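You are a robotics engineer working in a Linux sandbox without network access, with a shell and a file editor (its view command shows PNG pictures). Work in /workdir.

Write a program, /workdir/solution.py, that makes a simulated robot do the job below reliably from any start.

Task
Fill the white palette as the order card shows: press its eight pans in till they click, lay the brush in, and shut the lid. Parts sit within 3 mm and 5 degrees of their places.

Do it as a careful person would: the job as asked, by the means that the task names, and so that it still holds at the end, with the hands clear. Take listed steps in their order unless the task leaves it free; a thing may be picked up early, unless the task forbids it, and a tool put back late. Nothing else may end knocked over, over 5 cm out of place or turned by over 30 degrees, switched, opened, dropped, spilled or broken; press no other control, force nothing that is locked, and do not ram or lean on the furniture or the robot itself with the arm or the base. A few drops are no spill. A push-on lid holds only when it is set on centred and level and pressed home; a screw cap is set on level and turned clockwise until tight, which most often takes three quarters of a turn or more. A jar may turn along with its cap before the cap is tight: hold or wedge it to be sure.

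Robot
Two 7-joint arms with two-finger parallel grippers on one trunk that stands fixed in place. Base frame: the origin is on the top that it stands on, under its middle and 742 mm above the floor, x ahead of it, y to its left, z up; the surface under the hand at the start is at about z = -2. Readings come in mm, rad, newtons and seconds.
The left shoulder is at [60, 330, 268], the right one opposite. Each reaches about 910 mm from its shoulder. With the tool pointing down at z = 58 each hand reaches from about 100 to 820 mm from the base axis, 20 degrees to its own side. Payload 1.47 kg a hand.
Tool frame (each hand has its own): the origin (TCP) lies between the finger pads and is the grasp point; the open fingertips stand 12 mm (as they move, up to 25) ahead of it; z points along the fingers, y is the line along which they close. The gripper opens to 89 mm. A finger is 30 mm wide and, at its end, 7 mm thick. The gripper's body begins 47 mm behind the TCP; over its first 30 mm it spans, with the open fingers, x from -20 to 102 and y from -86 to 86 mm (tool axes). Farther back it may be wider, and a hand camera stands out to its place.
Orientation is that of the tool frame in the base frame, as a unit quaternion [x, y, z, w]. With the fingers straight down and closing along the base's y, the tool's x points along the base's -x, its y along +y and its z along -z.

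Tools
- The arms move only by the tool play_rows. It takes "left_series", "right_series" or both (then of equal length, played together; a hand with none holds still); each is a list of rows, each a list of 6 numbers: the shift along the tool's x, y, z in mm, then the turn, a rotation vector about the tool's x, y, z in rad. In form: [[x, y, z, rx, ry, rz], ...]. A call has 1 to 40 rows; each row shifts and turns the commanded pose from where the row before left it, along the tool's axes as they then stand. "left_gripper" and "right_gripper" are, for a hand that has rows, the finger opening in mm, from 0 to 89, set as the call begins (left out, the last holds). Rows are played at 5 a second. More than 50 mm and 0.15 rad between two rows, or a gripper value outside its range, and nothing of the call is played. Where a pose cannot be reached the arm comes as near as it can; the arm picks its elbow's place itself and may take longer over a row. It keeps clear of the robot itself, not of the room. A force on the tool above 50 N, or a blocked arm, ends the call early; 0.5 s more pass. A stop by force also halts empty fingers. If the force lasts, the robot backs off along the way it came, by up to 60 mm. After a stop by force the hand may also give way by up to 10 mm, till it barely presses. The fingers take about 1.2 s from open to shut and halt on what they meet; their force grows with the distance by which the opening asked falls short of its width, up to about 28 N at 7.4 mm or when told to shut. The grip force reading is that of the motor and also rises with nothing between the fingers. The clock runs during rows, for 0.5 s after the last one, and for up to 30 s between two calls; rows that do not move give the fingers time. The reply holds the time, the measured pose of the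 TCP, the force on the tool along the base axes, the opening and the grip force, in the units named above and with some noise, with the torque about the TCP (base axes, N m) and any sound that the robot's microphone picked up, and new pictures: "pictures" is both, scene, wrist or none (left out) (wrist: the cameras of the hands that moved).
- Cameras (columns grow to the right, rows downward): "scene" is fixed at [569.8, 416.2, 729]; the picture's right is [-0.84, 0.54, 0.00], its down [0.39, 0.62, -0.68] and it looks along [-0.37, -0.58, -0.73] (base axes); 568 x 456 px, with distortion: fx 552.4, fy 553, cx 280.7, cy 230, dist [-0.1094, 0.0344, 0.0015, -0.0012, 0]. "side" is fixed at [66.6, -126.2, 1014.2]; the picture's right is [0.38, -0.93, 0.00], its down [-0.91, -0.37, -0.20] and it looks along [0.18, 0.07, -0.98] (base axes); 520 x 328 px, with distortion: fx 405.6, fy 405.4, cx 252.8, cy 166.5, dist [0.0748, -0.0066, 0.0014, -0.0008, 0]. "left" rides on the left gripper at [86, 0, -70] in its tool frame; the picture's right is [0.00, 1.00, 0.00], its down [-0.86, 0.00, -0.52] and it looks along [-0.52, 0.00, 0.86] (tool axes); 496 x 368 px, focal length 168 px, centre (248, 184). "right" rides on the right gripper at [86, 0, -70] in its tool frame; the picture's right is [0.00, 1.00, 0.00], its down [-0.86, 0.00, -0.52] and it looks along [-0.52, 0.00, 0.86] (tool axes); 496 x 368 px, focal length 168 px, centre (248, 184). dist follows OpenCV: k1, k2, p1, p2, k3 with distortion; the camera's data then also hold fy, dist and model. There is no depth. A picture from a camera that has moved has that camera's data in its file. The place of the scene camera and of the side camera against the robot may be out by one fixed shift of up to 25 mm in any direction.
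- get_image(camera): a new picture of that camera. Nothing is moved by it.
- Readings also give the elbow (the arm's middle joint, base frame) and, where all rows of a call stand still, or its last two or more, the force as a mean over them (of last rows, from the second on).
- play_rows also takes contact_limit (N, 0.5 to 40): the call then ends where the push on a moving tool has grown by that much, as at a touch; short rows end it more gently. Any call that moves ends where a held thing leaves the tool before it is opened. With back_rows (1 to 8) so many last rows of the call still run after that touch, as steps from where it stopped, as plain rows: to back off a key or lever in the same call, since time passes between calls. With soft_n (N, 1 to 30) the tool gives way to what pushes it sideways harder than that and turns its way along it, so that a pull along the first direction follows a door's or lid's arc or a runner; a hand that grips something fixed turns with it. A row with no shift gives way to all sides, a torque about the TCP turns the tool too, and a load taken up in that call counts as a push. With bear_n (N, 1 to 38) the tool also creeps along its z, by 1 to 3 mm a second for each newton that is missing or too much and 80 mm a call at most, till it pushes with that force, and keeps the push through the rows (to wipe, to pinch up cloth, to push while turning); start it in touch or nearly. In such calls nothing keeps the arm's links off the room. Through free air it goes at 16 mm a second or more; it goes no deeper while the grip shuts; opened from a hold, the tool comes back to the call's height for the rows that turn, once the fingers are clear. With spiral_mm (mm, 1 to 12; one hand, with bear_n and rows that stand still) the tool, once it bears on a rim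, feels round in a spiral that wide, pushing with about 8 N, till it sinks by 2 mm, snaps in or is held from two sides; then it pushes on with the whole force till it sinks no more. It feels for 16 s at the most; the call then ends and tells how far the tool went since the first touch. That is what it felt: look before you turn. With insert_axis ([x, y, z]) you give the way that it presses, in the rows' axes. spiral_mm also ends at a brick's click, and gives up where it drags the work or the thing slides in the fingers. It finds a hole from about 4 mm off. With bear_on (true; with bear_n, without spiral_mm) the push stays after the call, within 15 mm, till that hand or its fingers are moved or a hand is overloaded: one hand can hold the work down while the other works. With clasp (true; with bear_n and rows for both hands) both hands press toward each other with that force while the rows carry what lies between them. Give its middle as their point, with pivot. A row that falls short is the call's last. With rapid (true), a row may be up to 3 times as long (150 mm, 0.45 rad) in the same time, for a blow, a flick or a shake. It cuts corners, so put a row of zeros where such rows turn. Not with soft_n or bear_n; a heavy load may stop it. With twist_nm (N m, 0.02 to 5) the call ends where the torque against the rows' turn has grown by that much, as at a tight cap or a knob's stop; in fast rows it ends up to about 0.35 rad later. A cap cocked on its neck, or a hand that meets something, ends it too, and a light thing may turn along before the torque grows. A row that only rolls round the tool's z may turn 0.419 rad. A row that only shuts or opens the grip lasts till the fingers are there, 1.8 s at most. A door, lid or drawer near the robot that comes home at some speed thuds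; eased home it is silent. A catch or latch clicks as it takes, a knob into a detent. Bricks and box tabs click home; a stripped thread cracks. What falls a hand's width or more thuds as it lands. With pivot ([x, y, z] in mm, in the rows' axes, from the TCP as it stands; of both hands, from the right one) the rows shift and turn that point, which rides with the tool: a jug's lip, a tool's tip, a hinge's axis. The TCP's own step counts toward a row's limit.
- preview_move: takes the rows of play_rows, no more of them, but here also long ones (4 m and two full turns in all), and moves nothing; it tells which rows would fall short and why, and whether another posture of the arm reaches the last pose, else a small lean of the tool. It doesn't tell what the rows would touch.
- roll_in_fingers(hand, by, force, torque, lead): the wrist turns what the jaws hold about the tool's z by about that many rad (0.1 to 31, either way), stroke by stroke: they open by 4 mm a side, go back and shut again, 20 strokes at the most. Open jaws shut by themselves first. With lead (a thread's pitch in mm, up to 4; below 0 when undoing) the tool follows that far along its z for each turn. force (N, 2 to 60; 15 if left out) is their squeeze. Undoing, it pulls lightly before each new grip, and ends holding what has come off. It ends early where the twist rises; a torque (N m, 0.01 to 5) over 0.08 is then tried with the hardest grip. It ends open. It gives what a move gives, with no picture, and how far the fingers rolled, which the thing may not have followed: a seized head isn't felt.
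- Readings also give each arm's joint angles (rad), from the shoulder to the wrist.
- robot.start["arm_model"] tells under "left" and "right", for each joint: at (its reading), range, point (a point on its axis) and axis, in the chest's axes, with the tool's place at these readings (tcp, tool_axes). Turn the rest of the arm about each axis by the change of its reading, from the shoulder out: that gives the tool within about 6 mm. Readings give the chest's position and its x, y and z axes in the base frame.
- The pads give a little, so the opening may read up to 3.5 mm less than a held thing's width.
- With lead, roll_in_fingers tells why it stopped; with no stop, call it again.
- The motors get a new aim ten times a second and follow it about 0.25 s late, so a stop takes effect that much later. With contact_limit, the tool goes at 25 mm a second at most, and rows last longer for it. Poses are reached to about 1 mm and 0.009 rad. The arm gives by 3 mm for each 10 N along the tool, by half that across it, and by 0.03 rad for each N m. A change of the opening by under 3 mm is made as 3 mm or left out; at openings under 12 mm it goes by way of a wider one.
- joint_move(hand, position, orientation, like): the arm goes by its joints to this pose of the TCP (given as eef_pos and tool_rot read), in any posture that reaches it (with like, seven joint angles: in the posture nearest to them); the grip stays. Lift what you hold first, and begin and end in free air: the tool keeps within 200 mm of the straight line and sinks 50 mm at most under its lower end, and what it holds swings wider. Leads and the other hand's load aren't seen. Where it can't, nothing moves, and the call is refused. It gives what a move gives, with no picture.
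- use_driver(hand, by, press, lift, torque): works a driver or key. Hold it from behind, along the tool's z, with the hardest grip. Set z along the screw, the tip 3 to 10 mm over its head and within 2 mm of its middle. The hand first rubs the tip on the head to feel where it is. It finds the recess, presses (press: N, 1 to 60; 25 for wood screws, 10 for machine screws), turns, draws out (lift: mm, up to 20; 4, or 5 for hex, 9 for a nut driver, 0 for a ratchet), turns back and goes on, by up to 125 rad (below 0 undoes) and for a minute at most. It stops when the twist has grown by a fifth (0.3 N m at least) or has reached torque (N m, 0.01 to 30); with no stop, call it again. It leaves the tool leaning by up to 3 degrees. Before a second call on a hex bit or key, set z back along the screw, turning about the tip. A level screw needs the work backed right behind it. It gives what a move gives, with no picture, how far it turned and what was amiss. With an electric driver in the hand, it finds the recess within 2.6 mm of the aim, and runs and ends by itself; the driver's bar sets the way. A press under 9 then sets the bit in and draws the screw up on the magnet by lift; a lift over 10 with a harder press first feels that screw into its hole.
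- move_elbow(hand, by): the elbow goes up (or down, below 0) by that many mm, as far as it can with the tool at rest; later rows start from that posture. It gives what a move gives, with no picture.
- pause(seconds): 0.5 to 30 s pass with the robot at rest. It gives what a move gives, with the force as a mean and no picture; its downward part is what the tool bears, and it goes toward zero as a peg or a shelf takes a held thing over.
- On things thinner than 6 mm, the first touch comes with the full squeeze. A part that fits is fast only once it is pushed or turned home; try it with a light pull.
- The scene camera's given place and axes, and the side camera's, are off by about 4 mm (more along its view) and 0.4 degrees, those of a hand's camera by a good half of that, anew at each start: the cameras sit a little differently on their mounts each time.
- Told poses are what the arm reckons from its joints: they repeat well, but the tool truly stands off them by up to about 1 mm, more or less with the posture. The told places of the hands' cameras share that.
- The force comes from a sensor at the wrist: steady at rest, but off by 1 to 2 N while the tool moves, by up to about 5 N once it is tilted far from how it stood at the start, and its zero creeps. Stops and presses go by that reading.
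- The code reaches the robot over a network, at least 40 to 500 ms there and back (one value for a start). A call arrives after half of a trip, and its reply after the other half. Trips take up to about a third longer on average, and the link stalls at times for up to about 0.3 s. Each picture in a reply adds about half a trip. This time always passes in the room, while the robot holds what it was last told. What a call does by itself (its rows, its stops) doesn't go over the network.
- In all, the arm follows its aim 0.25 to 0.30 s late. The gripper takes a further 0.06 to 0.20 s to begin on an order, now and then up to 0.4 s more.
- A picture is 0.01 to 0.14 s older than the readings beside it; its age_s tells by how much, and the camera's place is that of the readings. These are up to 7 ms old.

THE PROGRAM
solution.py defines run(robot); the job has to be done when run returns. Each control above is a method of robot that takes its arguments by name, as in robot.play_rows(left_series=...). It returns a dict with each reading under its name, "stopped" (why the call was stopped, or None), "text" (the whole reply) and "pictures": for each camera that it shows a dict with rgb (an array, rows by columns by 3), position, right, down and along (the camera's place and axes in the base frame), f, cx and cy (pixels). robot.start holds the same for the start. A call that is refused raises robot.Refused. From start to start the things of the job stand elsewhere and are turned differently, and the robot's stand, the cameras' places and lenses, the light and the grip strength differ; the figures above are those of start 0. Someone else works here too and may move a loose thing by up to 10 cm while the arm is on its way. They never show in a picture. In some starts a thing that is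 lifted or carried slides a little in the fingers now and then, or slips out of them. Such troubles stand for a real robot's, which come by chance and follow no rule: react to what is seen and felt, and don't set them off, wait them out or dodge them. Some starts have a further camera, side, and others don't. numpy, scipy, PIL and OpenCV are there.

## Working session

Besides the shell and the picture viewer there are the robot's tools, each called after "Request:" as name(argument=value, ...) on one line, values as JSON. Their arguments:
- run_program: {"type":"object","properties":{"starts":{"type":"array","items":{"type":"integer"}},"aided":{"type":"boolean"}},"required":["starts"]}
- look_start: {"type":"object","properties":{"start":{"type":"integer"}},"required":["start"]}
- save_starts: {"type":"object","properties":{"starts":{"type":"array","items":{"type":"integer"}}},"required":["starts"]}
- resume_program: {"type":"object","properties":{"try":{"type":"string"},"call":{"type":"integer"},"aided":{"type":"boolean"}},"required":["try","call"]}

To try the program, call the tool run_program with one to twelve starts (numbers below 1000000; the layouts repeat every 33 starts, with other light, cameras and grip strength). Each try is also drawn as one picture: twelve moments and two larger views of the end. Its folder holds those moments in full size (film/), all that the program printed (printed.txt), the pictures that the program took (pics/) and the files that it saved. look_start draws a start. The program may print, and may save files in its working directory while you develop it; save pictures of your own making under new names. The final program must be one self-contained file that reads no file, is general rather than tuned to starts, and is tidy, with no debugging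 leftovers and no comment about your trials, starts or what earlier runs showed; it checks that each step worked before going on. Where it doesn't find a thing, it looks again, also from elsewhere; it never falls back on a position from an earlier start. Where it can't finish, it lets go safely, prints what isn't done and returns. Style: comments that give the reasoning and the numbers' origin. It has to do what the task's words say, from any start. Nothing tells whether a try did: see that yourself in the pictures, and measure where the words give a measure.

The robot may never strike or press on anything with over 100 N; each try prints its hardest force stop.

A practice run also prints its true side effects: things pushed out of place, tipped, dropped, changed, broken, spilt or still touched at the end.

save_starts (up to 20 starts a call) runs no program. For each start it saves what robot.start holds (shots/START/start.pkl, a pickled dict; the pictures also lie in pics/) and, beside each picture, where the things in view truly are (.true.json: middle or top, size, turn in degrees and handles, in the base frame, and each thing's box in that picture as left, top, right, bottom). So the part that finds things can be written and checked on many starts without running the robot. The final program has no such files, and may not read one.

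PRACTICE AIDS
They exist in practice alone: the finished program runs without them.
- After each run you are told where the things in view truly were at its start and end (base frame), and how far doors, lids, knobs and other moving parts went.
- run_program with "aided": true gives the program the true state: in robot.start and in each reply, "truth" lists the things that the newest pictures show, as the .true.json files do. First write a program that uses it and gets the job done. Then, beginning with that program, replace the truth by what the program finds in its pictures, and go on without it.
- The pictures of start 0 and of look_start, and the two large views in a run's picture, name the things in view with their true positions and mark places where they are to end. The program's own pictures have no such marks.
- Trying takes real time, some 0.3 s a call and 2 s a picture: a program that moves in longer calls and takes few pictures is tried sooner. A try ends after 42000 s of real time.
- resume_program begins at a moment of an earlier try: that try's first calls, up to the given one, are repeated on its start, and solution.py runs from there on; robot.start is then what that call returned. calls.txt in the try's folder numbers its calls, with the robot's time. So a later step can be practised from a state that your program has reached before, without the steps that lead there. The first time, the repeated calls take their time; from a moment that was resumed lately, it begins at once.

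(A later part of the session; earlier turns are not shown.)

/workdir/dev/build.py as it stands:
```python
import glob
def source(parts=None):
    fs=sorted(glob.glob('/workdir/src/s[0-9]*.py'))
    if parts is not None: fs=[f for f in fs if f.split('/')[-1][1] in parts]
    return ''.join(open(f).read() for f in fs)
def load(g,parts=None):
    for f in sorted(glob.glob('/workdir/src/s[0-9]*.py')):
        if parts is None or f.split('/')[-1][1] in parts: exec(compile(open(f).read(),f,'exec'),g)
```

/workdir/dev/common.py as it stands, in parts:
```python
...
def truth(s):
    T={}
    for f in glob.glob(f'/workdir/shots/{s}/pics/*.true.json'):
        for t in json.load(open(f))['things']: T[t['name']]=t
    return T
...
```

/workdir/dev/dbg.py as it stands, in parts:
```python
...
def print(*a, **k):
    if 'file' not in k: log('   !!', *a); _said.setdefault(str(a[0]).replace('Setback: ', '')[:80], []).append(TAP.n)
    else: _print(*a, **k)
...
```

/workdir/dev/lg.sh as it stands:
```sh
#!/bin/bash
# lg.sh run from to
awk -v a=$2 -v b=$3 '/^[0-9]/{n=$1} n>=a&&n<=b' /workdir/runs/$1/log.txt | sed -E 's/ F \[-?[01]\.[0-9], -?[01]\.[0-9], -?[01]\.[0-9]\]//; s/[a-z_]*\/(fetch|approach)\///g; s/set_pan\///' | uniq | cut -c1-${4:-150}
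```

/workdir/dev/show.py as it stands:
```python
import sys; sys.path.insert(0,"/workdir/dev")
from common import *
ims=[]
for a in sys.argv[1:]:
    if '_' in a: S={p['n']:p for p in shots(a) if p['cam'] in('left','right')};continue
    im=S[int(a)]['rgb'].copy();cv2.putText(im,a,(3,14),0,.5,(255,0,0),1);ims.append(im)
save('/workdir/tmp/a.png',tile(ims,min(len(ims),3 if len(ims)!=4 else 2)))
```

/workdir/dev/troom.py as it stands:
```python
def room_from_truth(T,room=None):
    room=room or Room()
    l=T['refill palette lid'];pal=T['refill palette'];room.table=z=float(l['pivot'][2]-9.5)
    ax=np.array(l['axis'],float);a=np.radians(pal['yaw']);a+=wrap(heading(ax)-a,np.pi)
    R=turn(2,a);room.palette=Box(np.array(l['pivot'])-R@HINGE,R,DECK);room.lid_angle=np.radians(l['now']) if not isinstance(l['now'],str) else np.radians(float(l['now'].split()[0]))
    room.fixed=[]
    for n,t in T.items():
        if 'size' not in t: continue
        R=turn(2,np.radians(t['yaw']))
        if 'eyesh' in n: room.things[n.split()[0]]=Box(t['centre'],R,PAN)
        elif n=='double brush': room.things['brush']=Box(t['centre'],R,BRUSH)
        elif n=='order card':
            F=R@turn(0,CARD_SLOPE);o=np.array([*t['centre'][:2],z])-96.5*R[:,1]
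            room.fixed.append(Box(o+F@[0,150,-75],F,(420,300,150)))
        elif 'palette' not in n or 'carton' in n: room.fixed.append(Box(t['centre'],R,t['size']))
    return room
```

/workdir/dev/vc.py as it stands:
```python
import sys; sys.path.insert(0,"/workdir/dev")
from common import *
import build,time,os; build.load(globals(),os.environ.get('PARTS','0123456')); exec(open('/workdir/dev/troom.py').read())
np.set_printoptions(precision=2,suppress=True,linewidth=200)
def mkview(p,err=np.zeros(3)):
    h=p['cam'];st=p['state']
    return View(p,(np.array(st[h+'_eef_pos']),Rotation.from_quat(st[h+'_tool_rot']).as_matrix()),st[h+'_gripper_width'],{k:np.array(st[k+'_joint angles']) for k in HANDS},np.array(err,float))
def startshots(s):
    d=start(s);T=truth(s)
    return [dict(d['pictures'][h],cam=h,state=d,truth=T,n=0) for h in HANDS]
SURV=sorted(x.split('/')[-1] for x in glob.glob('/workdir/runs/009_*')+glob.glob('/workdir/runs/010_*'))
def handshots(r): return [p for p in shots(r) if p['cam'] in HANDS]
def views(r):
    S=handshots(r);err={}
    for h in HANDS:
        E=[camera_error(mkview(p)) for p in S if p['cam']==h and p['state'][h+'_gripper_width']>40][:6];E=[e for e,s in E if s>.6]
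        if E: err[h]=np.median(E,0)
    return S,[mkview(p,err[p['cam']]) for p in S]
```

Request:
run_program(starts=[165,166,169,171,175,176,177,178,179,181], aided=true)

```text
start 165: the program ran to its end; ended at 887 s after 486 calls; force stops 0; side effects: none; picture: runs/031_start165/film.png
truly, at the start (base frame, mm): refill palette middle [289.0, -228.0, 4.0], turned -176.0 degrees; double brush middle [52.0, -118.0, 4.0], turned 77.0 degrees; white eyeshadow pan middle [226.0, -122.0, 3.0], turned -5.0 degrees; pink eyeshadow pan middle [88.0, -3.0, 3.0], turned 3.0 degrees; gold eyeshadow pan middle [231.0, -19.0, 3.0], turned 76.0 degrees; orange eyeshadow pan middle [134.0, -131.0, 3.0], turned 146.0 degrees; teal eyeshadow pan middle [348.0, 65.0, 3.0], turned -42.0 degrees; brown eyeshadow pan middle [172.0, -47.0, 3.0], turned 2.0 degrees; purple eyeshadow pan middle [126.0, -236.0, 3.0], turned 33.0 degrees; black eyeshadow pan middle [117.0, 221.0, 3.0], turned 49.0 degrees; carton of brushes middle [494.0, -601.0, 43.0], turned -84.0 degrees; order card middle [581.0, -80.0, 131.0], turned -85.0 degrees; refill palette lid middle [295.0, -309.0, 41.0], turned to 125.8 degrees (shut 0.0, open 135.0); blue eyeshadow pan middle [220.0, 43.0, 3.0], turned -96.0 degrees; green eyeshadow pan middle [257.0, -361.0, 3.0], turned -93.0 degrees; brush stand middle [223.0, -469.0, 6.0], turned -5.0 degrees
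truly, at the end (base frame, mm): refill palette middle [290.0, -229.0, 4.0], turned -176.0 degrees; double brush middle [291.0, -252.0, 8.0], turned -176.0 degrees; white eyeshadow pan middle [372.0, -201.0, 7.0], turned -176.0 degrees; pink eyeshadow pan middle [348.0, -202.0, 7.0], turned 4.0 degrees; gold eyeshadow pan middle [324.0, -204.0, 7.0], turned 4.0 degrees; orange eyeshadow pan middle [300.0, -206.0, 7.0], turned -176.0 degrees; teal eyeshadow pan middle [276.0, -208.0, 7.0], turned 4.0 degrees; brown eyeshadow pan middle [252.0, -209.0, 7.0], turned 4.0 degrees; purple eyeshadow pan middle [228.0, -211.0, 7.0], turned 4.0 degrees; black eyeshadow pan middle [204.0, -213.0, 7.0], turned 4.0 degrees
truly, parts that move: refill palette lid turns from 0 (shut) to 135 (open) degrees: 125.8 at the start, -0 to 135 on the way, -0 at the end
stopped (right hand): the held thing left the tool; the commanded pose is now th [33]; stopped (left hand): the held thing left the tool; the commanded pose is now the [213]; stopped in row 4 (left hand): the held thing left the tool; the commanded pose i [311]; the white pan has slid in the fingers [386]; The palette is filled and shut. [486];
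time 886.5 cpu 56

start 166: the program ran to its end; ended at 530 s after 341 calls; force stops 0; side effects: none; picture: runs/031_start166/film.png
truly, at the start (base frame, mm): refill palette middle [349.0, -101.0, -4.0], turned 171.0 degrees; double brush middle [419.0, -581.0, -3.0], turned 156.0 degrees; white eyeshadow pan middle [284.0, -431.0, -5.0], turned -86.0 degrees; pink eyeshadow pan middle [97.0, -7.0, -5.0], turned 3.0 degrees; gold eyeshadow pan middle [254.0, 120.0, -5.0], turned 57.0 degrees; orange eyeshadow pan middle [215.0, -463.0, -5.0], turned 147.0 degrees; teal eyeshadow pan middle [317.0, 47.0, -5.0], turned 117.0 degrees; brown eyeshadow pan middle [140.0, -178.0, -5.0], turned 92.0 degrees; purple eyeshadow pan middle [196.0, -260.0, -5.0], turned 172.0 degrees; black eyeshadow pan middle [196.0, -74.0, -5.0], turned 45.0 degrees; order card middle [632.0, -211.0, 123.0], turned -80.0 degrees; refill palette lid middle [336.0, -181.0, 33.0], turned to 125.8 degrees (shut 0.0, open 135.0); green eyeshadow pan middle [334.0, -401.0, -5.0], turned -82.0 degrees; brush stand middle [345.0, -545.0, -2.0], turned 7.0 degrees; carton of empty palettes middle [528.0, 312.0, 45.0], turned -88.0 degrees; carton of brushes middle [610.0, -594.0, 35.0], turned -73.0 degrees
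truly, at the end (base frame, mm): refill palette middle [349.0, -101.0, -4.0], turned 171.0 degrees; double brush middle [346.0, -123.0, 0.0], turned -8.0 degrees; white eyeshadow pan middle [435.0, -91.0, -1.0], turned -9.0 degrees; pink eyeshadow pan middle [412.0, -88.0, -1.0], turned 171.0 degrees; gold eyeshadow pan middle [388.0, -84.0, -1.0], turned 171.0 degrees; orange eyeshadow pan middle [364.0, -81.0, -1.0], turned 171.0 degrees; teal eyeshadow pan middle [340.0, -77.0, -1.0], turned 172.0 degrees; brown eyeshadow pan middle [317.0, -73.0, -1.0], turned -9.0 degrees; purple eyeshadow pan middle [293.0, -70.0, -1.0], turned 171.0 degrees; black eyeshadow pan middle [269.0, -66.0, -1.0], turned -9.0 degrees; blotter cup middle [181.0, 800.0, 35.0], turned -64.0 degrees
truly, parts that move: refill palette lid turns from 0 (shut) to 135 (open) degrees: 125.8 at the start, -0 to 132.9 on the way, -0 at the end
The palette is filled and shut. [341];
time 530.0 cpu 27

start 169: the program ran to its end; ended at 586 s after 346 calls; force stops 0; side effects: none; picture: runs/031_start169/film.png
truly, at the start (base frame, mm): refill palette middle [340.0, -194.0, -3.0], turned 142.0 degrees; double brush middle [419.0, -482.0, -3.0], turned 44.0 degrees; white eyeshadow pan middle [444.0, -399.0, -4.0], turned 55.0 degrees; pink eyeshadow pan middle [288.0, 74.0, -4.0], turned 119.0 degrees; gold eyeshadow pan middle [45.0, -138.0, -4.0], turned -18.0 degrees; orange eyeshadow pan middle [155.0, -225.0, -4.0], turned 149.0 degrees; teal eyeshadow pan middle [88.0, -65.0, -4.0], turned 158.0 degrees; brown eyeshadow pan middle [255.0, -602.0, -4.0], turned 78.0 degrees; purple eyeshadow pan middle [155.0, -461.0, -4.0], turned -95.0 degrees;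 black eyeshadow pan middle [162.0, -102.0, -4.0], turned -1.0 degrees; order card middle [584.0, -57.0, 124.0], turned -81.0 degrees; green eyeshadow pan middle [371.0, -438.0, -4.0], turned -76.0 degrees; brush stand middle [415.0, -550.0, -2.0], turned 16.0 degrees; refill palette lid middle [290.0, -257.0, 34.0], turned to 125.8 degrees (shut 0.0, open 135.0); blue eyeshadow pan middle [216.0, -63.0, -4.0], turned -79.0 degrees; carton of brushes middle [668.0, -598.0, 36.0], turned -67.0 degrees
truly, at the end (base frame, mm): refill palette middle [339.0, -193.0, -3.0], turned 142.0 degrees; double brush middle [324.0, -210.0, 1.0], turned 142.0 degrees; white eyeshadow pan middle [419.0, -227.0, 0.0], turned -38.0 degrees; pink eyeshadow pan middle [400.0, -212.0, 0.0], turned 142.0 degrees; gold eyeshadow pan middle [381.0, -197.0, 0.0], turned -38.0 degrees; orange eyeshadow pan middle [362.0, -183.0, 0.0], turned -38.0 degrees; teal eyeshadow pan middle [343.0, -168.0, 0.0], turned 142.0 degrees; brown eyeshadow pan middle [324.0, -153.0, 0.0], turned 142.0 degrees; purple eyeshadow pan middle [305.0, -139.0, 0.0], turned 142.0 degrees; black eyeshadow pan middle [286.0, -124.0, 0.0], turned -38.0 degrees; blotter cup middle [81.0, 737.0, 36.0], turned -58.0 degrees; carton of blotters middle [393.0, 642.0, 41.0], turned -87.0 degrees; tester bottle middle [9.0, 1197.0, 33.0], turned -70.0 degrees
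truly, parts that move: refill palette lid turns from 0 (shut) to 135 (open) degrees: 125.8 at the start, -0 to 131 on the way, -0 at the end
The palette is filled and shut. [346];
time 586.2 cpu 34

start 171: the program ran to its end; ended at 649 s after 364 calls; force stops 0; side effects: none; picture: runs/031_start171/film.png
truly, at the start (base frame, mm): refill palette middle [276.0, 109.0, -3.0], turned 3.0 degrees; double brush middle [411.0, -183.0, -3.0], turned 102.0 degrees; white eyeshadow pan middle [208.0, -5.0, -4.0], turned -129.0 degrees; pink eyeshadow pan middle [219.0, 232.0, -4.0], turned 49.0 degrees; gold eyeshadow pan middle [127.0, 39.0, -4.0], turned -60.0 degrees; orange eyeshadow pan middle [275.0, -6.0, -4.0], turned 124.0 degrees; teal eyeshadow pan middle [276.0, 395.0, -4.0], turned -41.0 degrees; brown eyeshadow pan middle [244.0, -130.0, -4.0], turned -68.0 degrees; purple eyeshadow pan middle [345.0, -354.0, -4.0], turned -63.0 degrees; black eyeshadow pan middle [22.0, 217.0, -4.0], turned 68.0 degrees; carton of empty palettes middle [489.0, 490.0, 46.0], turned -91.0 degrees; order card middle [554.0, 109.0, 124.0], turned -91.0 degrees; green eyeshadow pan middle [265.0, -215.0, -4.0], turned -85.0 degrees; refill palette lid middle [272.0, 190.0, 34.0], turned to 125.8 degrees (shut 0.0, open 135.0); carton of brushes middle [533.0, -419.0, 36.0], turned -76.0 degrees; brush stand middle [247.0, -326.0, -1.0], turned 3.0 degrees
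truly, at the end (base frame, mm): refill palette middle [276.0, 109.0, -3.0], turned 3.0 degrees; double brush middle [275.0, 131.0, 1.0], turned -178.0 degrees; white eyeshadow pan middle [193.0, 83.0, 0.0], turned -178.0 degrees; pink eyeshadow pan middle [217.0, 84.0, 0.0], turned 3.0 degrees; gold eyeshadow pan middle [241.0, 85.0, 0.0], turned 3.0 degrees; orange eyeshadow pan middle [265.0, 86.0, 0.0], turned -177.0 degrees; teal eyeshadow pan middle [289.0, 87.0, 0.0], turned -178.0 degrees; brown eyeshadow pan middle [313.0, 88.0, 0.0], turned 3.0 degrees; purple eyeshadow pan middle [337.0, 90.0, 0.0], turned -177.0 degrees; black eyeshadow pan middle [361.0, 91.0, 0.0], turned 3.0 degrees; blotter cup middle [164.0, 991.0, 36.0], turned -67.0 degrees; carton of blotters middle [458.0, 848.0, 41.0], turned -96.0 degrees
truly, parts that move: refill palette lid turns from 0 (shut) to 135 (open) degrees: 125.8 at the start, -0 to 129.7 on the way, -0 at the end
The palette is filled and shut. [364];
time 648.6 cpu 39

start 175: the program ran to its end; ended at 921 s after 496 calls; force stops 0; side effects: none; picture: runs/031_start175/film.png
truly, at the start (base frame, mm): refill palette middle [263.0, -4.0, -2.0], turned -13.0 degrees; double brush middle [312.0, -390.0, -2.0], turned 78.0 degrees; white eyeshadow pan middle [329.0, -288.0, -3.0], turned -174.0 degrees; pink eyeshadow pan middle [35.0, 147.0, -3.0], turned 67.0 degrees; gold eyeshadow pan middle [245.0, 176.0, -3.0], turned -48.0 degrees; orange eyeshadow pan middle [141.0, -73.0, -3.0], turned -174.0 degrees; teal eyeshadow pan middle [335.0, 287.0, -3.0], turned -116.0 degrees; brown eyeshadow pan middle [102.0, -10.0, -3.0], turned 61.0 degrees; purple eyeshadow pan middle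 [158.0, -201.0, -3.0], turned 16.0 degrees; black eyeshadow pan middle [352.0, 157.0, -3.0], turned 145.0 degrees; order card middle [573.0, -86.0, 125.0], turned -88.0 degrees; green eyeshadow pan middle [240.0, -283.0, -3.0], turned -98.0 degrees; refill palette lid middle [281.0, 75.0, 35.0], turned to 125.8 degrees (shut 0.0, open 135.0); blue eyeshadow pan middle [243.0, 123.0, -3.0], turned -101.0 degrees; brush stand middle [196.0, -387.0, -1.0], turned -10.0 degrees; carton of brushes middle [452.0, -546.0, 37.0], turned -89.0 degrees
truly, at the end (base frame, mm): refill palette middle [261.0, -3.0, -2.0], turned -13.0 degrees; double brush middle [266.0, 18.0, 2.0], turned 167.0 degrees; white eyeshadow pan middle [174.0, -6.0, 1.0], turned -13.0 degrees; pink eyeshadow pan middle [198.0, -11.0, 1.0], turned 167.0 degrees; gold eyeshadow pan middle [221.0, -17.0, 1.0], turned 167.0 degrees; orange eyeshadow pan middle [244.0, -22.0, 1.0], turned 167.0 degrees; teal eyeshadow pan middle [268.0, -28.0, 1.0], turned -13.0 degrees; brown eyeshadow pan middle [291.0, -33.0, 1.0], turned -13.0 degrees; purple eyeshadow pan middle [314.0, -39.0, 1.0], turned -13.0 degrees; black eyeshadow pan middle [338.0, -44.0, 1.0], turned 167.0 degrees
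truly, parts that move: refill palette lid turns from 0 (shut) to 135 (open) degrees: 125.8 at the start, -0 to 130.7 on the way, -0 at the end
stopped in row 9 (left hand): the held thing left the tool; the commanded pose i [207]; the black pan doesn't go into its well [334]; stopped (left hand): the held thing left the tool; the commanded pose is now the [336]; The palette is filled and shut. [496];
time 921.2 cpu 62

start 176: the program ran to its end; ended at 629 s after 389 calls; force stops 0; side effects: none; picture: runs/031_start176/film.png
truly, at the start (base frame, mm): refill palette middle [315.0, 198.0, -3.0], turned -171.0 degrees; double brush middle [225.0, -97.0, 7.0], turned 46.0 degrees; white eyeshadow pan middle [341.0, 79.0, -4.0], turned 15.0 degrees; pink eyeshadow pan middle [206.0, 394.0, -4.0], turned -160.0 degrees; gold eyeshadow pan middle [44.0, 175.0, -4.0], turned -1.0 degrees; orange eyeshadow pan middle [368.0, 301.0, -4.0], turned 64.0 degrees; teal eyeshadow pan middle [160.0, 255.0, -4.0], turned -46.0 degrees; brown eyeshadow pan middle [245.0, 16.0, -4.0], turned 104.0 degrees; purple eyeshadow pan middle [315.0, -273.0, -4.0], turned -75.0 degrees; black eyeshadow pan middle [213.0, 456.0, -4.0], turned -151.0 degrees; order card middle [584.0, 100.0, 123.0], turned -90.0 degrees; refill palette lid middle [327.0, 118.0, 33.0], turned to 125.8 degrees (shut 0.0, open 135.0); blue eyeshadow pan middle [182.0, 310.0, -4.0], turned -92.0 degrees; carton of empty palettes middle [523.0, 593.0, 46.0], turned -95.0 degrees; green eyeshadow pan middle [233.0, -92.0, -4.0], turned -80.0 degrees; carton of brushes middle [494.0, -317.0, 36.0], turned -80.0 degrees
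truly, at the end (base frame, mm): refill palette middle [316.0, 198.0, -3.0], turned -171.0 degrees; double brush middle [320.0, 176.0, 1.0], turned 9.0 degrees; white eyeshadow pan middle [396.0, 233.0, 0.0], turned -171.0 degrees; pink eyeshadow pan middle [372.0, 229.0, 0.0], turned -171.0 degrees; gold eyeshadow pan middle [348.0, 226.0, 0.0], turned -171.0 degrees; orange eyeshadow pan middle [325.0, 222.0, 0.0], turned 9.0 degrees; teal eyeshadow pan middle [301.0, 218.0, 0.0], turned 9.0 degrees; brown eyeshadow pan middle [277.0, 215.0, 0.0], turned -171.0 degrees; purple eyeshadow pan middle [254.0, 211.0, 0.0], turned 9.0 degrees; black eyeshadow pan middle [230.0, 207.0, 0.0], turned -171.0 degrees; blotter cup middle [239.0, 1119.0, 36.0], turned -71.0 degrees
truly, parts that move: refill palette lid turns from 0 (shut) to 135 (open) degrees: 125.8 at the start, -0 to 132.5 on the way, -0 at the end
The palette is filled and shut. [389];
time 628.5 cpu 36

start 177: the program ran to its end; ended at 654 s after 389 calls; force stops 0; side effects: none; picture: runs/031_start177/film.png
truly, at the start (base frame, mm): refill palette middle [335.0, -81.0, -2.0], turned -175.0 degrees; double brush middle [267.0, -484.0, -2.0], turned -11.0 degrees; white eyeshadow pan middle [413.0, -221.0, -3.0], turned -179.0 degrees; pink eyeshadow pan middle [215.0, 161.0, -3.0], turned 160.0 degrees; gold eyeshadow pan middle [113.0, 86.0, -3.0], turned 135.0 degrees; orange eyeshadow pan middle [257.0, -187.0, -3.0], turned 146.0 degrees; teal eyeshadow pan middle [381.0, 83.0, -3.0], turned 104.0 degrees; brown eyeshadow pan middle [95.0, -181.0, -3.0], turned 88.0 degrees; purple eyeshadow pan middle [182.0, -151.0, -3.0], turned -25.0 degrees; black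 eyeshadow pan middle [332.0, 205.0, -3.0], turned -38.0 degrees; refill palette lid middle [342.0, -161.0, 35.0], turned to 125.8 degrees (shut 0.0, open 135.0); green eyeshadow pan middle [273.0, -347.0, -3.0], turned -87.0 degrees; order card middle [596.0, -62.0, 125.0], turned -90.0 degrees; blue eyeshadow pan middle [199.0, 53.0, -3.0], turned -90.0 degrees; brush stand middle [363.0, -470.0, 0.0], turned 20.0 degrees; carton of empty palettes middle [531.0, 346.0, 47.0], turned -93.0 degrees
truly, at the end (base frame, mm): refill palette middle [335.0, -81.0, -2.0], turned -175.0 degrees; double brush middle [338.0, -104.0, 2.0], turned -175.0 degrees; white eyeshadow pan middle [417.0, -51.0, 2.0], turned -175.0 degrees; pink eyeshadow pan middle [393.0, -53.0, 2.0], turned -175.0 degrees; gold eyeshadow pan middle [369.0, -56.0, 2.0], turned 5.0 degrees; orange eyeshadow pan middle [345.0, -58.0, 2.0], turned -175.0 degrees; teal eyeshadow pan middle [321.0, -60.0, 2.0], turned 6.0 degrees; brown eyeshadow pan middle [297.0, -62.0, 2.0], turned -175.0 degrees; purple eyeshadow pan middle [273.0, -64.0, 2.0], turned -175.0 degrees; black eyeshadow pan middle [249.0, -67.0, 2.0], turned 5.0 degrees; blotter cup middle [230.0, 863.0, 37.0], turned -69.0 degrees
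truly, parts that move: refill palette lid turns from 0 (shut) to 135 (open) degrees: 125.8 at the start, -0 to 128.6 on the way, -0 at the end
the fingers missed the white one [87]; the lid isn't where it should be [335]; The palette is filled and shut. [389];
time 654.1 cpu 41

start 178: the program ran to its end; ended at 718 s after 387 calls; force stops 0; side effects: none; picture: runs/031_start178/film.png
truly, at the start (base frame, mm): refill palette middle [397.0, 230.0, -2.0], turned 78.0 degrees; double brush middle [307.0, 67.0, -2.0], turned -27.0 degrees; white eyeshadow pan middle [317.0, -210.0, -3.0], turned -173.0 degrees; pink eyeshadow pan middle [347.0, 433.0, -3.0], turned 79.0 degrees; gold eyeshadow pan middle [391.0, 527.0, -3.0], turned -149.0 degrees; orange eyeshadow pan middle [153.0, -108.0, -3.0], turned 128.0 degrees; teal eyeshadow pan middle [212.0, 511.0, -3.0], turned -37.0 degrees; brown eyeshadow pan middle [254.0, 208.0, -3.0], turned 68.0 degrees; purple eyeshadow pan middle [149.0, 220.0, -3.0], turned 88.0 degrees; black eyeshadow pan middle [286.0, 307.0, -3.0], turned -78.0 degrees; order card middle [606.0, 100.0, 124.0], turned -92.0 degrees; green eyeshadow pan middle [289.0, -47.0, -3.0], turned -98.0 degrees; blue eyeshadow pan middle [291.0, 359.0, -3.0], turned -101.0 degrees; refill palette lid middle [318.0, 247.0, 35.0], turned to 125.8 degrees (shut 0.0, open 135.0); carton of brushes middle [501.0, -309.0, 37.0], turned -89.0 degrees; brush stand middle [245.0, -151.0, -1.0], turned -10.0 degrees
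truly, at the end (base frame, mm): refill palette middle [398.0, 230.0, -2.0], turned 78.0 degrees; double brush middle [377.0, 235.0, 2.0], turned -102.0 degrees; white eyeshadow pan middle [402.0, 143.0, 1.0], turned 78.0 degrees; pink eyeshadow pan middle [407.0, 166.0, 1.0], turned 78.0 degrees; gold eyeshadow pan middle [412.0, 190.0, 1.0], turned -102.0 degrees; orange eyeshadow pan middle [417.0, 213.0, 1.0], turned -102.0 degrees; teal eyeshadow pan middle [422.0, 237.0, 1.0], turned -103.0 degrees; brown eyeshadow pan middle [428.0, 260.0, 1.0], turned -102.0 degrees; purple eyeshadow pan middle [433.0, 284.0, 1.0], turned 78.0 degrees; black eyeshadow pan middle [438.0, 307.0, 1.0], turned -102.0 degrees
truly, parts that move: refill palette lid turns from 0 (shut) to 135 (open) degrees: 125.8 at the start, -0 to 129.9 on the way, -0 at the end
stopped (right hand): the held thing left the tool; the commanded pose is now th [190]; The palette is filled and shut. [387];
time 717.6 cpu 44

start 179: the program ran to its end; ended at 591 s after 342 calls; force stops 0; side effects: none; picture: runs/031_start179/film.png
truly, at the start (base frame, mm): refill palette middle [316.0, -245.0, 0.0], turned 36.0 degrees; double brush middle [125.0, -506.0, 0.0], turned -57.0 degrees; white eyeshadow pan middle [156.0, -603.0, -1.0], turned 127.0 degrees; pink eyeshadow pan middle [126.0, -205.0, -1.0], turned 31.0 degrees; gold eyeshadow pan middle [180.0, -156.0, -1.0], turned -125.0 degrees; orange eyeshadow pan middle [434.0, -471.0, -1.0], turned 142.0 degrees; teal eyeshadow pan middle [31.0, 146.0, -1.0], turned 161.0 degrees; brown eyeshadow pan middle [152.0, -376.0, -1.0], turned -89.0 degrees; purple eyeshadow pan middle [194.0, -491.0, -1.0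], turned -44.0 degrees; black eyeshadow pan middle [96.0, -91.0, -1.0], turned 37.0 degrees; order card middle [532.0, -54.0, 127.0], turned -72.0 degrees; refill palette lid middle [269.0, -179.0, 37.0], turned to 125.8 degrees (shut 0.0, open 135.0); blue eyeshadow pan middle [155.0, -44.0, -1.0], turned -76.0 degrees; carton of empty palettes middle [406.0, 320.0, 49.0], turned -79.0 degrees
truly, at the end (base frame, mm): refill palette middle [316.0, -245.0, 0.0], turned 36.0 degrees; double brush middle [305.0, -226.0, 4.0], turned 36.0 degrees; white eyeshadow pan middle [261.0, -312.0, 3.0], turned -144.0 degrees; pink eyeshadow pan middle [280.0, -298.0, 3.0], turned -144.0 degrees; gold eyeshadow pan middle [300.0, -284.0, 3.0], turned 36.0 degrees; orange eyeshadow pan middle [319.0, -270.0, 3.0], turned -144.0 degrees; teal eyeshadow pan middle [339.0, -256.0, 3.0], turned 36.0 degrees; brown eyeshadow pan middle [358.0, -242.0, 3.0], turned -144.0 degrees; purple eyeshadow pan middle [378.0, -228.0, 3.0], turned 36.0 degrees; black eyeshadow pan middle [397.0, -214.0, 3.0], turned -144.0 degrees; carton of blotters middle [307.0, 666.0, 44.0], turned -84.0 degrees
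truly, parts that move: refill palette lid turns from 0 (shut) to 135 (open) degrees: 125.8 at the start, -0 to 129.1 on the way, -0 at the end
The palette is filled and shut. [342];
time 591.0 cpu 55

start 181: the program ran to its end; ended at 567 s after 353 calls; force stops 0; side effects: none; picture: runs/031_start181/film.png
truly, at the start (base frame, mm): refill palette middle [425.0, -105.0, 6.0], turned -85.0 degrees; double brush middle [164.0, -215.0, 6.0], turned 167.0 degrees; white eyeshadow pan middle [101.0, 26.0, 5.0], turned -153.0 degrees; pink eyeshadow pan middle [228.0, -16.0, 5.0], turned 57.0 degrees; gold eyeshadow pan middle [201.0, 269.0, 5.0], turned 21.0 degrees; orange eyeshadow pan middle [308.0, -35.0, 5.0], turned 59.0 degrees; teal eyeshadow pan middle [107.0, 182.0, 5.0], turned -81.0 degrees; brown eyeshadow pan middle [331.0, -470.0, 5.0], turned -153.0 degrees; purple eyeshadow pan middle [205.0, -284.0, 5.0], turned 3.0 degrees; black eyeshadow pan middle [260.0, 57.0, 5.0], turned -78.0 degrees; refill palette lid middle [505.0, -99.0, 43.0], turned to 125.8 degrees (shut 0.0, open 135.0); green eyeshadow pan middle [329.0, -291.0, 5.0], turned -79.0 degrees; order card middle [594.0, 28.0, 133.0], turned -74.0 degrees; brush stand middle [322.0, -403.0, 7.0], turned 9.0 degrees; carton of empty palettes middle [480.0, 433.0, 55.0], turned -85.0 degrees; blue eyeshadow pan middle [196.0, 93.0, 5.0], turned -82.0 degrees
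truly, at the end (base frame, mm): refill palette middle [425.0, -105.0, 6.0], turned -85.0 degrees; double brush middle [447.0, -105.0, 10.0], turned -85.0 degrees; white eyeshadow pan middle [396.0, -23.0, 9.0], turned -86.0 degrees; pink eyeshadow pan middle [397.0, -47.0, 9.0], turned 94.0 degrees; gold eyeshadow pan middle [399.0, -71.0, 9.0], turned -86.0 degrees; orange eyeshadow pan middle [401.0, -95.0, 9.0], turned 95.0 degrees; teal eyeshadow pan middle [403.0, -119.0, 9.0], turned -85.0 degrees; brown eyeshadow pan middle [405.0, -143.0, 9.0], turned -85.0 degrees; purple eyeshadow pan middle [407.0, -167.0, 9.0], turned -85.0 degrees; black eyeshadow pan middle [409.0, -191.0, 9.0], turned -85.0 degrees; blotter cup middle [106.0, 899.0, 45.0], turned -61.0 degrees; carton of blotters middle [413.0, 787.0, 50.0], turned -90.0 degrees
truly, parts that move: refill palette lid turns from 0 (shut) to 135 (open) degrees: 125.8 at the start, -0 to 130.1 on the way, -0 at the end
the palette isn't in sight [23]; The palette is filled and shut. [353];
time 566.7 cpu 32
```

```bash
cd /workdir && dev/lg.sh 031_start177 78 88 150; dev/lg.sh 031_start177 332 336 150; echo; dev/lg.sh 031_start175 298 312 150; echo; dev/lg.sh 031_start181 22 24 200; grep -m3 "# palette" runs/031_start181/log.txt;  grep -n "brush" runs/031_start176/log.txt | grep "#" | cut -c1-160
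```

```text
78 144.5 approach/travel/<genexpr>/swing r [413.4, -231.5, 169.5] w 0.0 [ 0.29 -0.27 -0.02  2.5  -0.    0.91 -1.32]
79 145.8 approach/travel/<genexpr>/swing r [413.6, -230.6, 59.5] w 0.0 [ 0.3  -0.01 -0.02  2.62  0.    0.53 -1.32]
80 147.2 fill/approach/set_opening r [414.0, -231.3, 59.4] w 34.0
81 fill/lies_as_planned get_image r
82 148.3 fill/pick/descend r [413.9, -231.3, 59.4] w 34.0
83 150.8 fill/pick/descend/touch r [413.4, -230.6, 25.5] w 34.0
84 152.9 fill/pick/descend/touch r [413.5, -230.7, 17.5] w 34.0 TOUCH
85 153.8 fill/pick r [413.4, -230.5, 19.6] w 34.0
86 155.3 fill/pick/set_opening r [413.5, -230.5, 19.5] w 12.0
87 156.6 fill/pick/set_opening r [413.5, -230.5, 19.5] w 34.0
   !! Setback: the fingers missed the white one
88 158.1 recover/back_off r [414.0, -230.5, 59.6] w 34.0
332 552.4 swing_lid/push_lid l [343.0, -171.5, 126.2] w 0.0
333 swing_lid/check_lid get_image l
   # palette [334.82 -81.53  -8.07] -174.68 moved [-0.02 -1.06 -1.61] err [-0.2  0.3 -0.6]
   # lid seen 116 128.6
   # plan brush c1.55 r q0 t0.00 s0 final open26 lid 126 0.2s
   # lidplan 126 ('left', 0.04, 0, array([ 0.,  0., -1.])) 0.0s
334 553.8 ch/travel/<genexpr>/swing l [340.7, -146.7, 143.2] w 0.0 [ 0.98  0.36  0.06  1.83 -0.02  0.96 -2.  ]
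335 swing_lid/check_lid get_image l
   # palette [334.84 -81.77  -8.04] -174.81 moved [0.01 0.24 0.03] err [-0.   0.6 -0.5]
   # lid seen 131 128.6
   !! Setback: the lid isn't where it should be
336 557.3 ette/travel/<genexpr>/swing l [342.0, -89.7, 182.6] w 0.0 [ 1.04  0.16 -0.06  1.98  0.01  1.    0.02]

298 545.5 fill/pick l [356.6, 154.2, 60.2] w 33.9
299 547.1 et_pan/travel/<genexpr>/swing l [386.5, 162.0, 76.7] w 33.9 [ 0.58 -0.06 -0.11  2.6  -0.01  0.6  -0.1 ]
300 549.0 et_pan/travel/<genexpr>/swing l [443.5, -20.4, 125.4] w 33.9 [ 0.72  0.28  0.03  1.99 -0.02  0.87  0.19]
301 550.6 et_pan/travel/<genexpr>/swing l [342.8, -45.1, 65.7] w 33.9 [ 0.87  0.26  0.05  2.24 -0.02  0.65  0.72]
302 fill/hover get_image l
   # palette [262.08  -4.05  -7.14] -12.91 moved [-0.18 -0.65  0.46] err [-0.4 -0.3  1.4]
   # held black shift 0.90 [338. -44.  43.] err [-0.1  0.  -0. ] -1deg tilt 0
303 552.4 fill/insert/descend l [344.3, -41.5, 68.4] w 33.9
304 555.0 fill/insert/descend/touch l [344.4, -41.8, 34.1] w 33.9
305 557.2 fill/insert/descend/touch l [344.6, -41.8, 29.0] w 33.9 TOUCH
306 fill/insert get_image l
   # palette [260.65  -4.09  -8.36] -12.96 moved [-1.39 -0.36 -1.22] err [-1.7 -0.7  0.1]
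   # held black shift 1.10 [339. -40.   5.] err [ 1.   0.7 -1.4] 0deg tilt 0
307 559.3 fill/insert/feel_into_well l [342.9, -46.7, 30.8] w 33.9
308 561.4 fill/insert/feel_into_well/touch l [343.2, -45.9, 27.9] w 33.9 TOUCH
309 562.8 fill/insert/feel_into_well l [343.9, -46.7, 31.4] w 33.9
310 564.5 fill/insert/feel_into_well/touch l [344.0, -46.2, 29.9] w 33.9 TOUCH
311 565.9 fill/insert/feel_into_well l [342.4, -46.5, 30.9] w 33.9
312 567.6 fill/insert/feel_into_well/touch l [342.6, -46.7, 30.0] w 33.9 TOUCH

22 34.5 survey/survey/tour/travel/<genexpr>/swing r [199.7, -520.3, 249.9] w 88.8 [-0.93 -0.88 -0.01  2.67 -0.    1.35  0.64]
23 survey/survey/tour get_image r
   # palette None
   !! Setback: the palette isn't in sight
24 38.4 survey/survey l [63.6, 819.2, 319.9] w 88.8
   # palette None
   # palette [ 420.6  -103.66    2.11] -85.24 moved [-2.83 -4.68  7.11] err [-2.5 -3.4  2.6]
   # palette [ 424.1  -104.99   -0.09] -85.82 moved [ 1.62  3.37 -2.2 ] err [-0.4  0.   0.4]
26:   # notice brush:2:2 stand:2:2 white:2:1 pink:2:1 gold:2:4 orange:2:1 teal:2:1 brown:2:0 purple:2:1 black:2:1 blue:2:1
410:   # plan brush c4.31 l q2 t0.25 s-22 ASIDE open26 lid 100 0.4s
415:   # notice brush:2:9 stand:2:6
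429:   # plan brush c1.25 l q0 t0.00 s0 final open26 lid 126 0.1s
444:   # plan brush c0.20 l q0 t0.00 s0 final open26 lid 136 0.1s
449:   # notice brush:2:1
461:   # held brush shift 1.25 [320. 177.  42.] err [-0.5 -0.   0.2] 0deg tilt 43
```

```bash
cd /workdir && python - <<'E'
exec(open('/workdir/dev/vc.py').read())
print([truth(s).get('double brush',{}).get('tilt') for s in range(99)])
print(truth(3)['double brush'])
for d in sorted(glob.glob('runs/02[47]*')+glob.glob('runs/031*')):
    r=d.split('/')[-1];S=handshots(r);o=[]
    for p in S:
        if 'double brush' in p['seen']:
            t=p['truth']['double brush'];x=(t['tilt'],round(float(np.ptp(t['foot_top_z']))))
            if not o or o[-1]!=x:o.append(x)
    print(r,o)
E
python dev/show.py 031_start177 81 333 031_start175 306 031_start176 415 461 031_start181 17
```

```text
[0, 15, 1, 0, 6, 0, 0, 0, 0, 0, 0, 15, 45, 0, 0, 0, 0, 0, 0, 0, 0, 6, 0, 5, 0, 0, 0, 0, 20, 13, 0, 0, 0, 0, 15, 1, 0, 6, 0, 0, 0, 0, 0, 0, 15, 45, 0, 0, 0, 0, 0, 0, 0, 0, 6, 0, 5, 0, 0, 0, 0, 20, 13, 0, 0, 0, 0, 15, 1, 0, 6, 0, 0, 0, 0, 0, 0, 15, 45, 0, 0, 0, 0, 0, 0, 0, 0, 6, 0, 5, 0, 0, 0, 0, 20, 13, 0, 0, 0]
{'name': 'double brush', 'centre': [305.0, -228.0, 2.0], 'size': [128.0, 12.0, 12.0], 'yaw': -174.0, 'tilt': 0, 'foot_top_z': [-4.0, 8.0]}
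024_start18 [(0, 12), (4, 13)]
024_start20 [(0, 12), (3, 14), (15, 15)]
024_start5 [(0, 12), (28, 16), (29, 16)]
024_start7 [(0, 12), (6, 14), (13, 15), (14, 15)]
027_start17 [(0, 12), (49, 17), (44, 18), (45, 17)]
027_start2 [(1, 12), (45, 17), (44, 17), (45, 17)]
027_start32 [(0, 12), (2, 12), (4, 13)]
027_start9 [(0, 12), (23, 16), (84, 13), (82, 14), (78, 15)]
031_start165 [(0, 12), (117, 16), (115, 16), (114, 16)]
031_start166 [(15, 19), (15, 14), (16, 15), (15, 14)]
031_start169 [(6, 13), (8, 14), (9, 14)]
031_start171 [(0, 12), (1, 13), (2, 12)]
031_start175 [(0, 12), (2, 12), (10, 14), (11, 14)]
031_start176 [(15, 15), (38, 17), (43, 17), (45, 17)]
031_start177 [(45, 17)]
031_start178 [(0, 12)]
031_start179 [(0, 12), (1, 12)]
031_start181 [(0, 12), (1, 13), (0, 12)]Traceback (most recent call last):
  File "/workdir/dev/show.py", line 6, in <module>
    im=S[int(a)]['rgb'].copy();cv2.putText(im,a,(3,14),0,.5,(255,0,0),1);ims.append(im)
       ~^^^^^^^^
KeyError: 415
```

View /workdir/tmp/a.png

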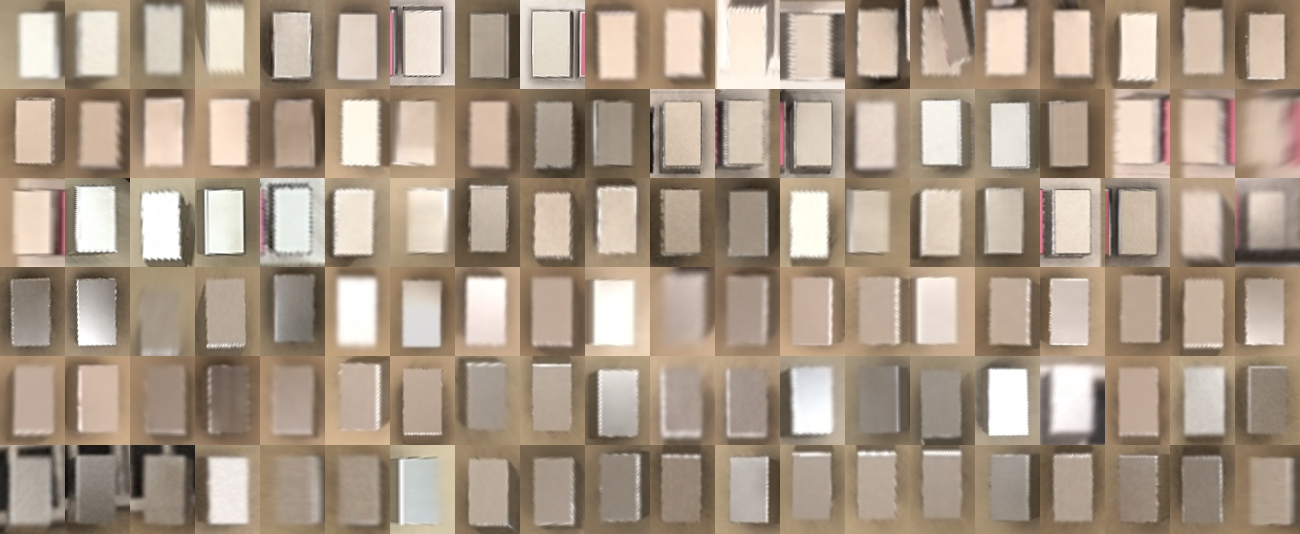

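```bash
cd /workdir && sed -n '414p;460p' runs/031_start176/log.txt | cut -c1-40; python dev/show.py 031_start177 81 333 031_start175 306 031_start176 $(sed -n '414p' runs/031_start176/log.txt | cut -d' ' -f1) 031_start181 17 19; dev/lg.sh 031_start177 88 100 | grep "#"
```

```text
321 lay_brush/fetch/lies_as_planned get_
   # palette [316.29 198.33  -8.44] -171
   # notice white:1:1
   # notice white:2:1
   # plan white c2.70 l q3 t-0.25 s0 ASIDE open34 lid 100 1.4s
   # lidplan 100 ('left', 0.2, 0, array([ 0.,  0., -1.])) 0.1s
```

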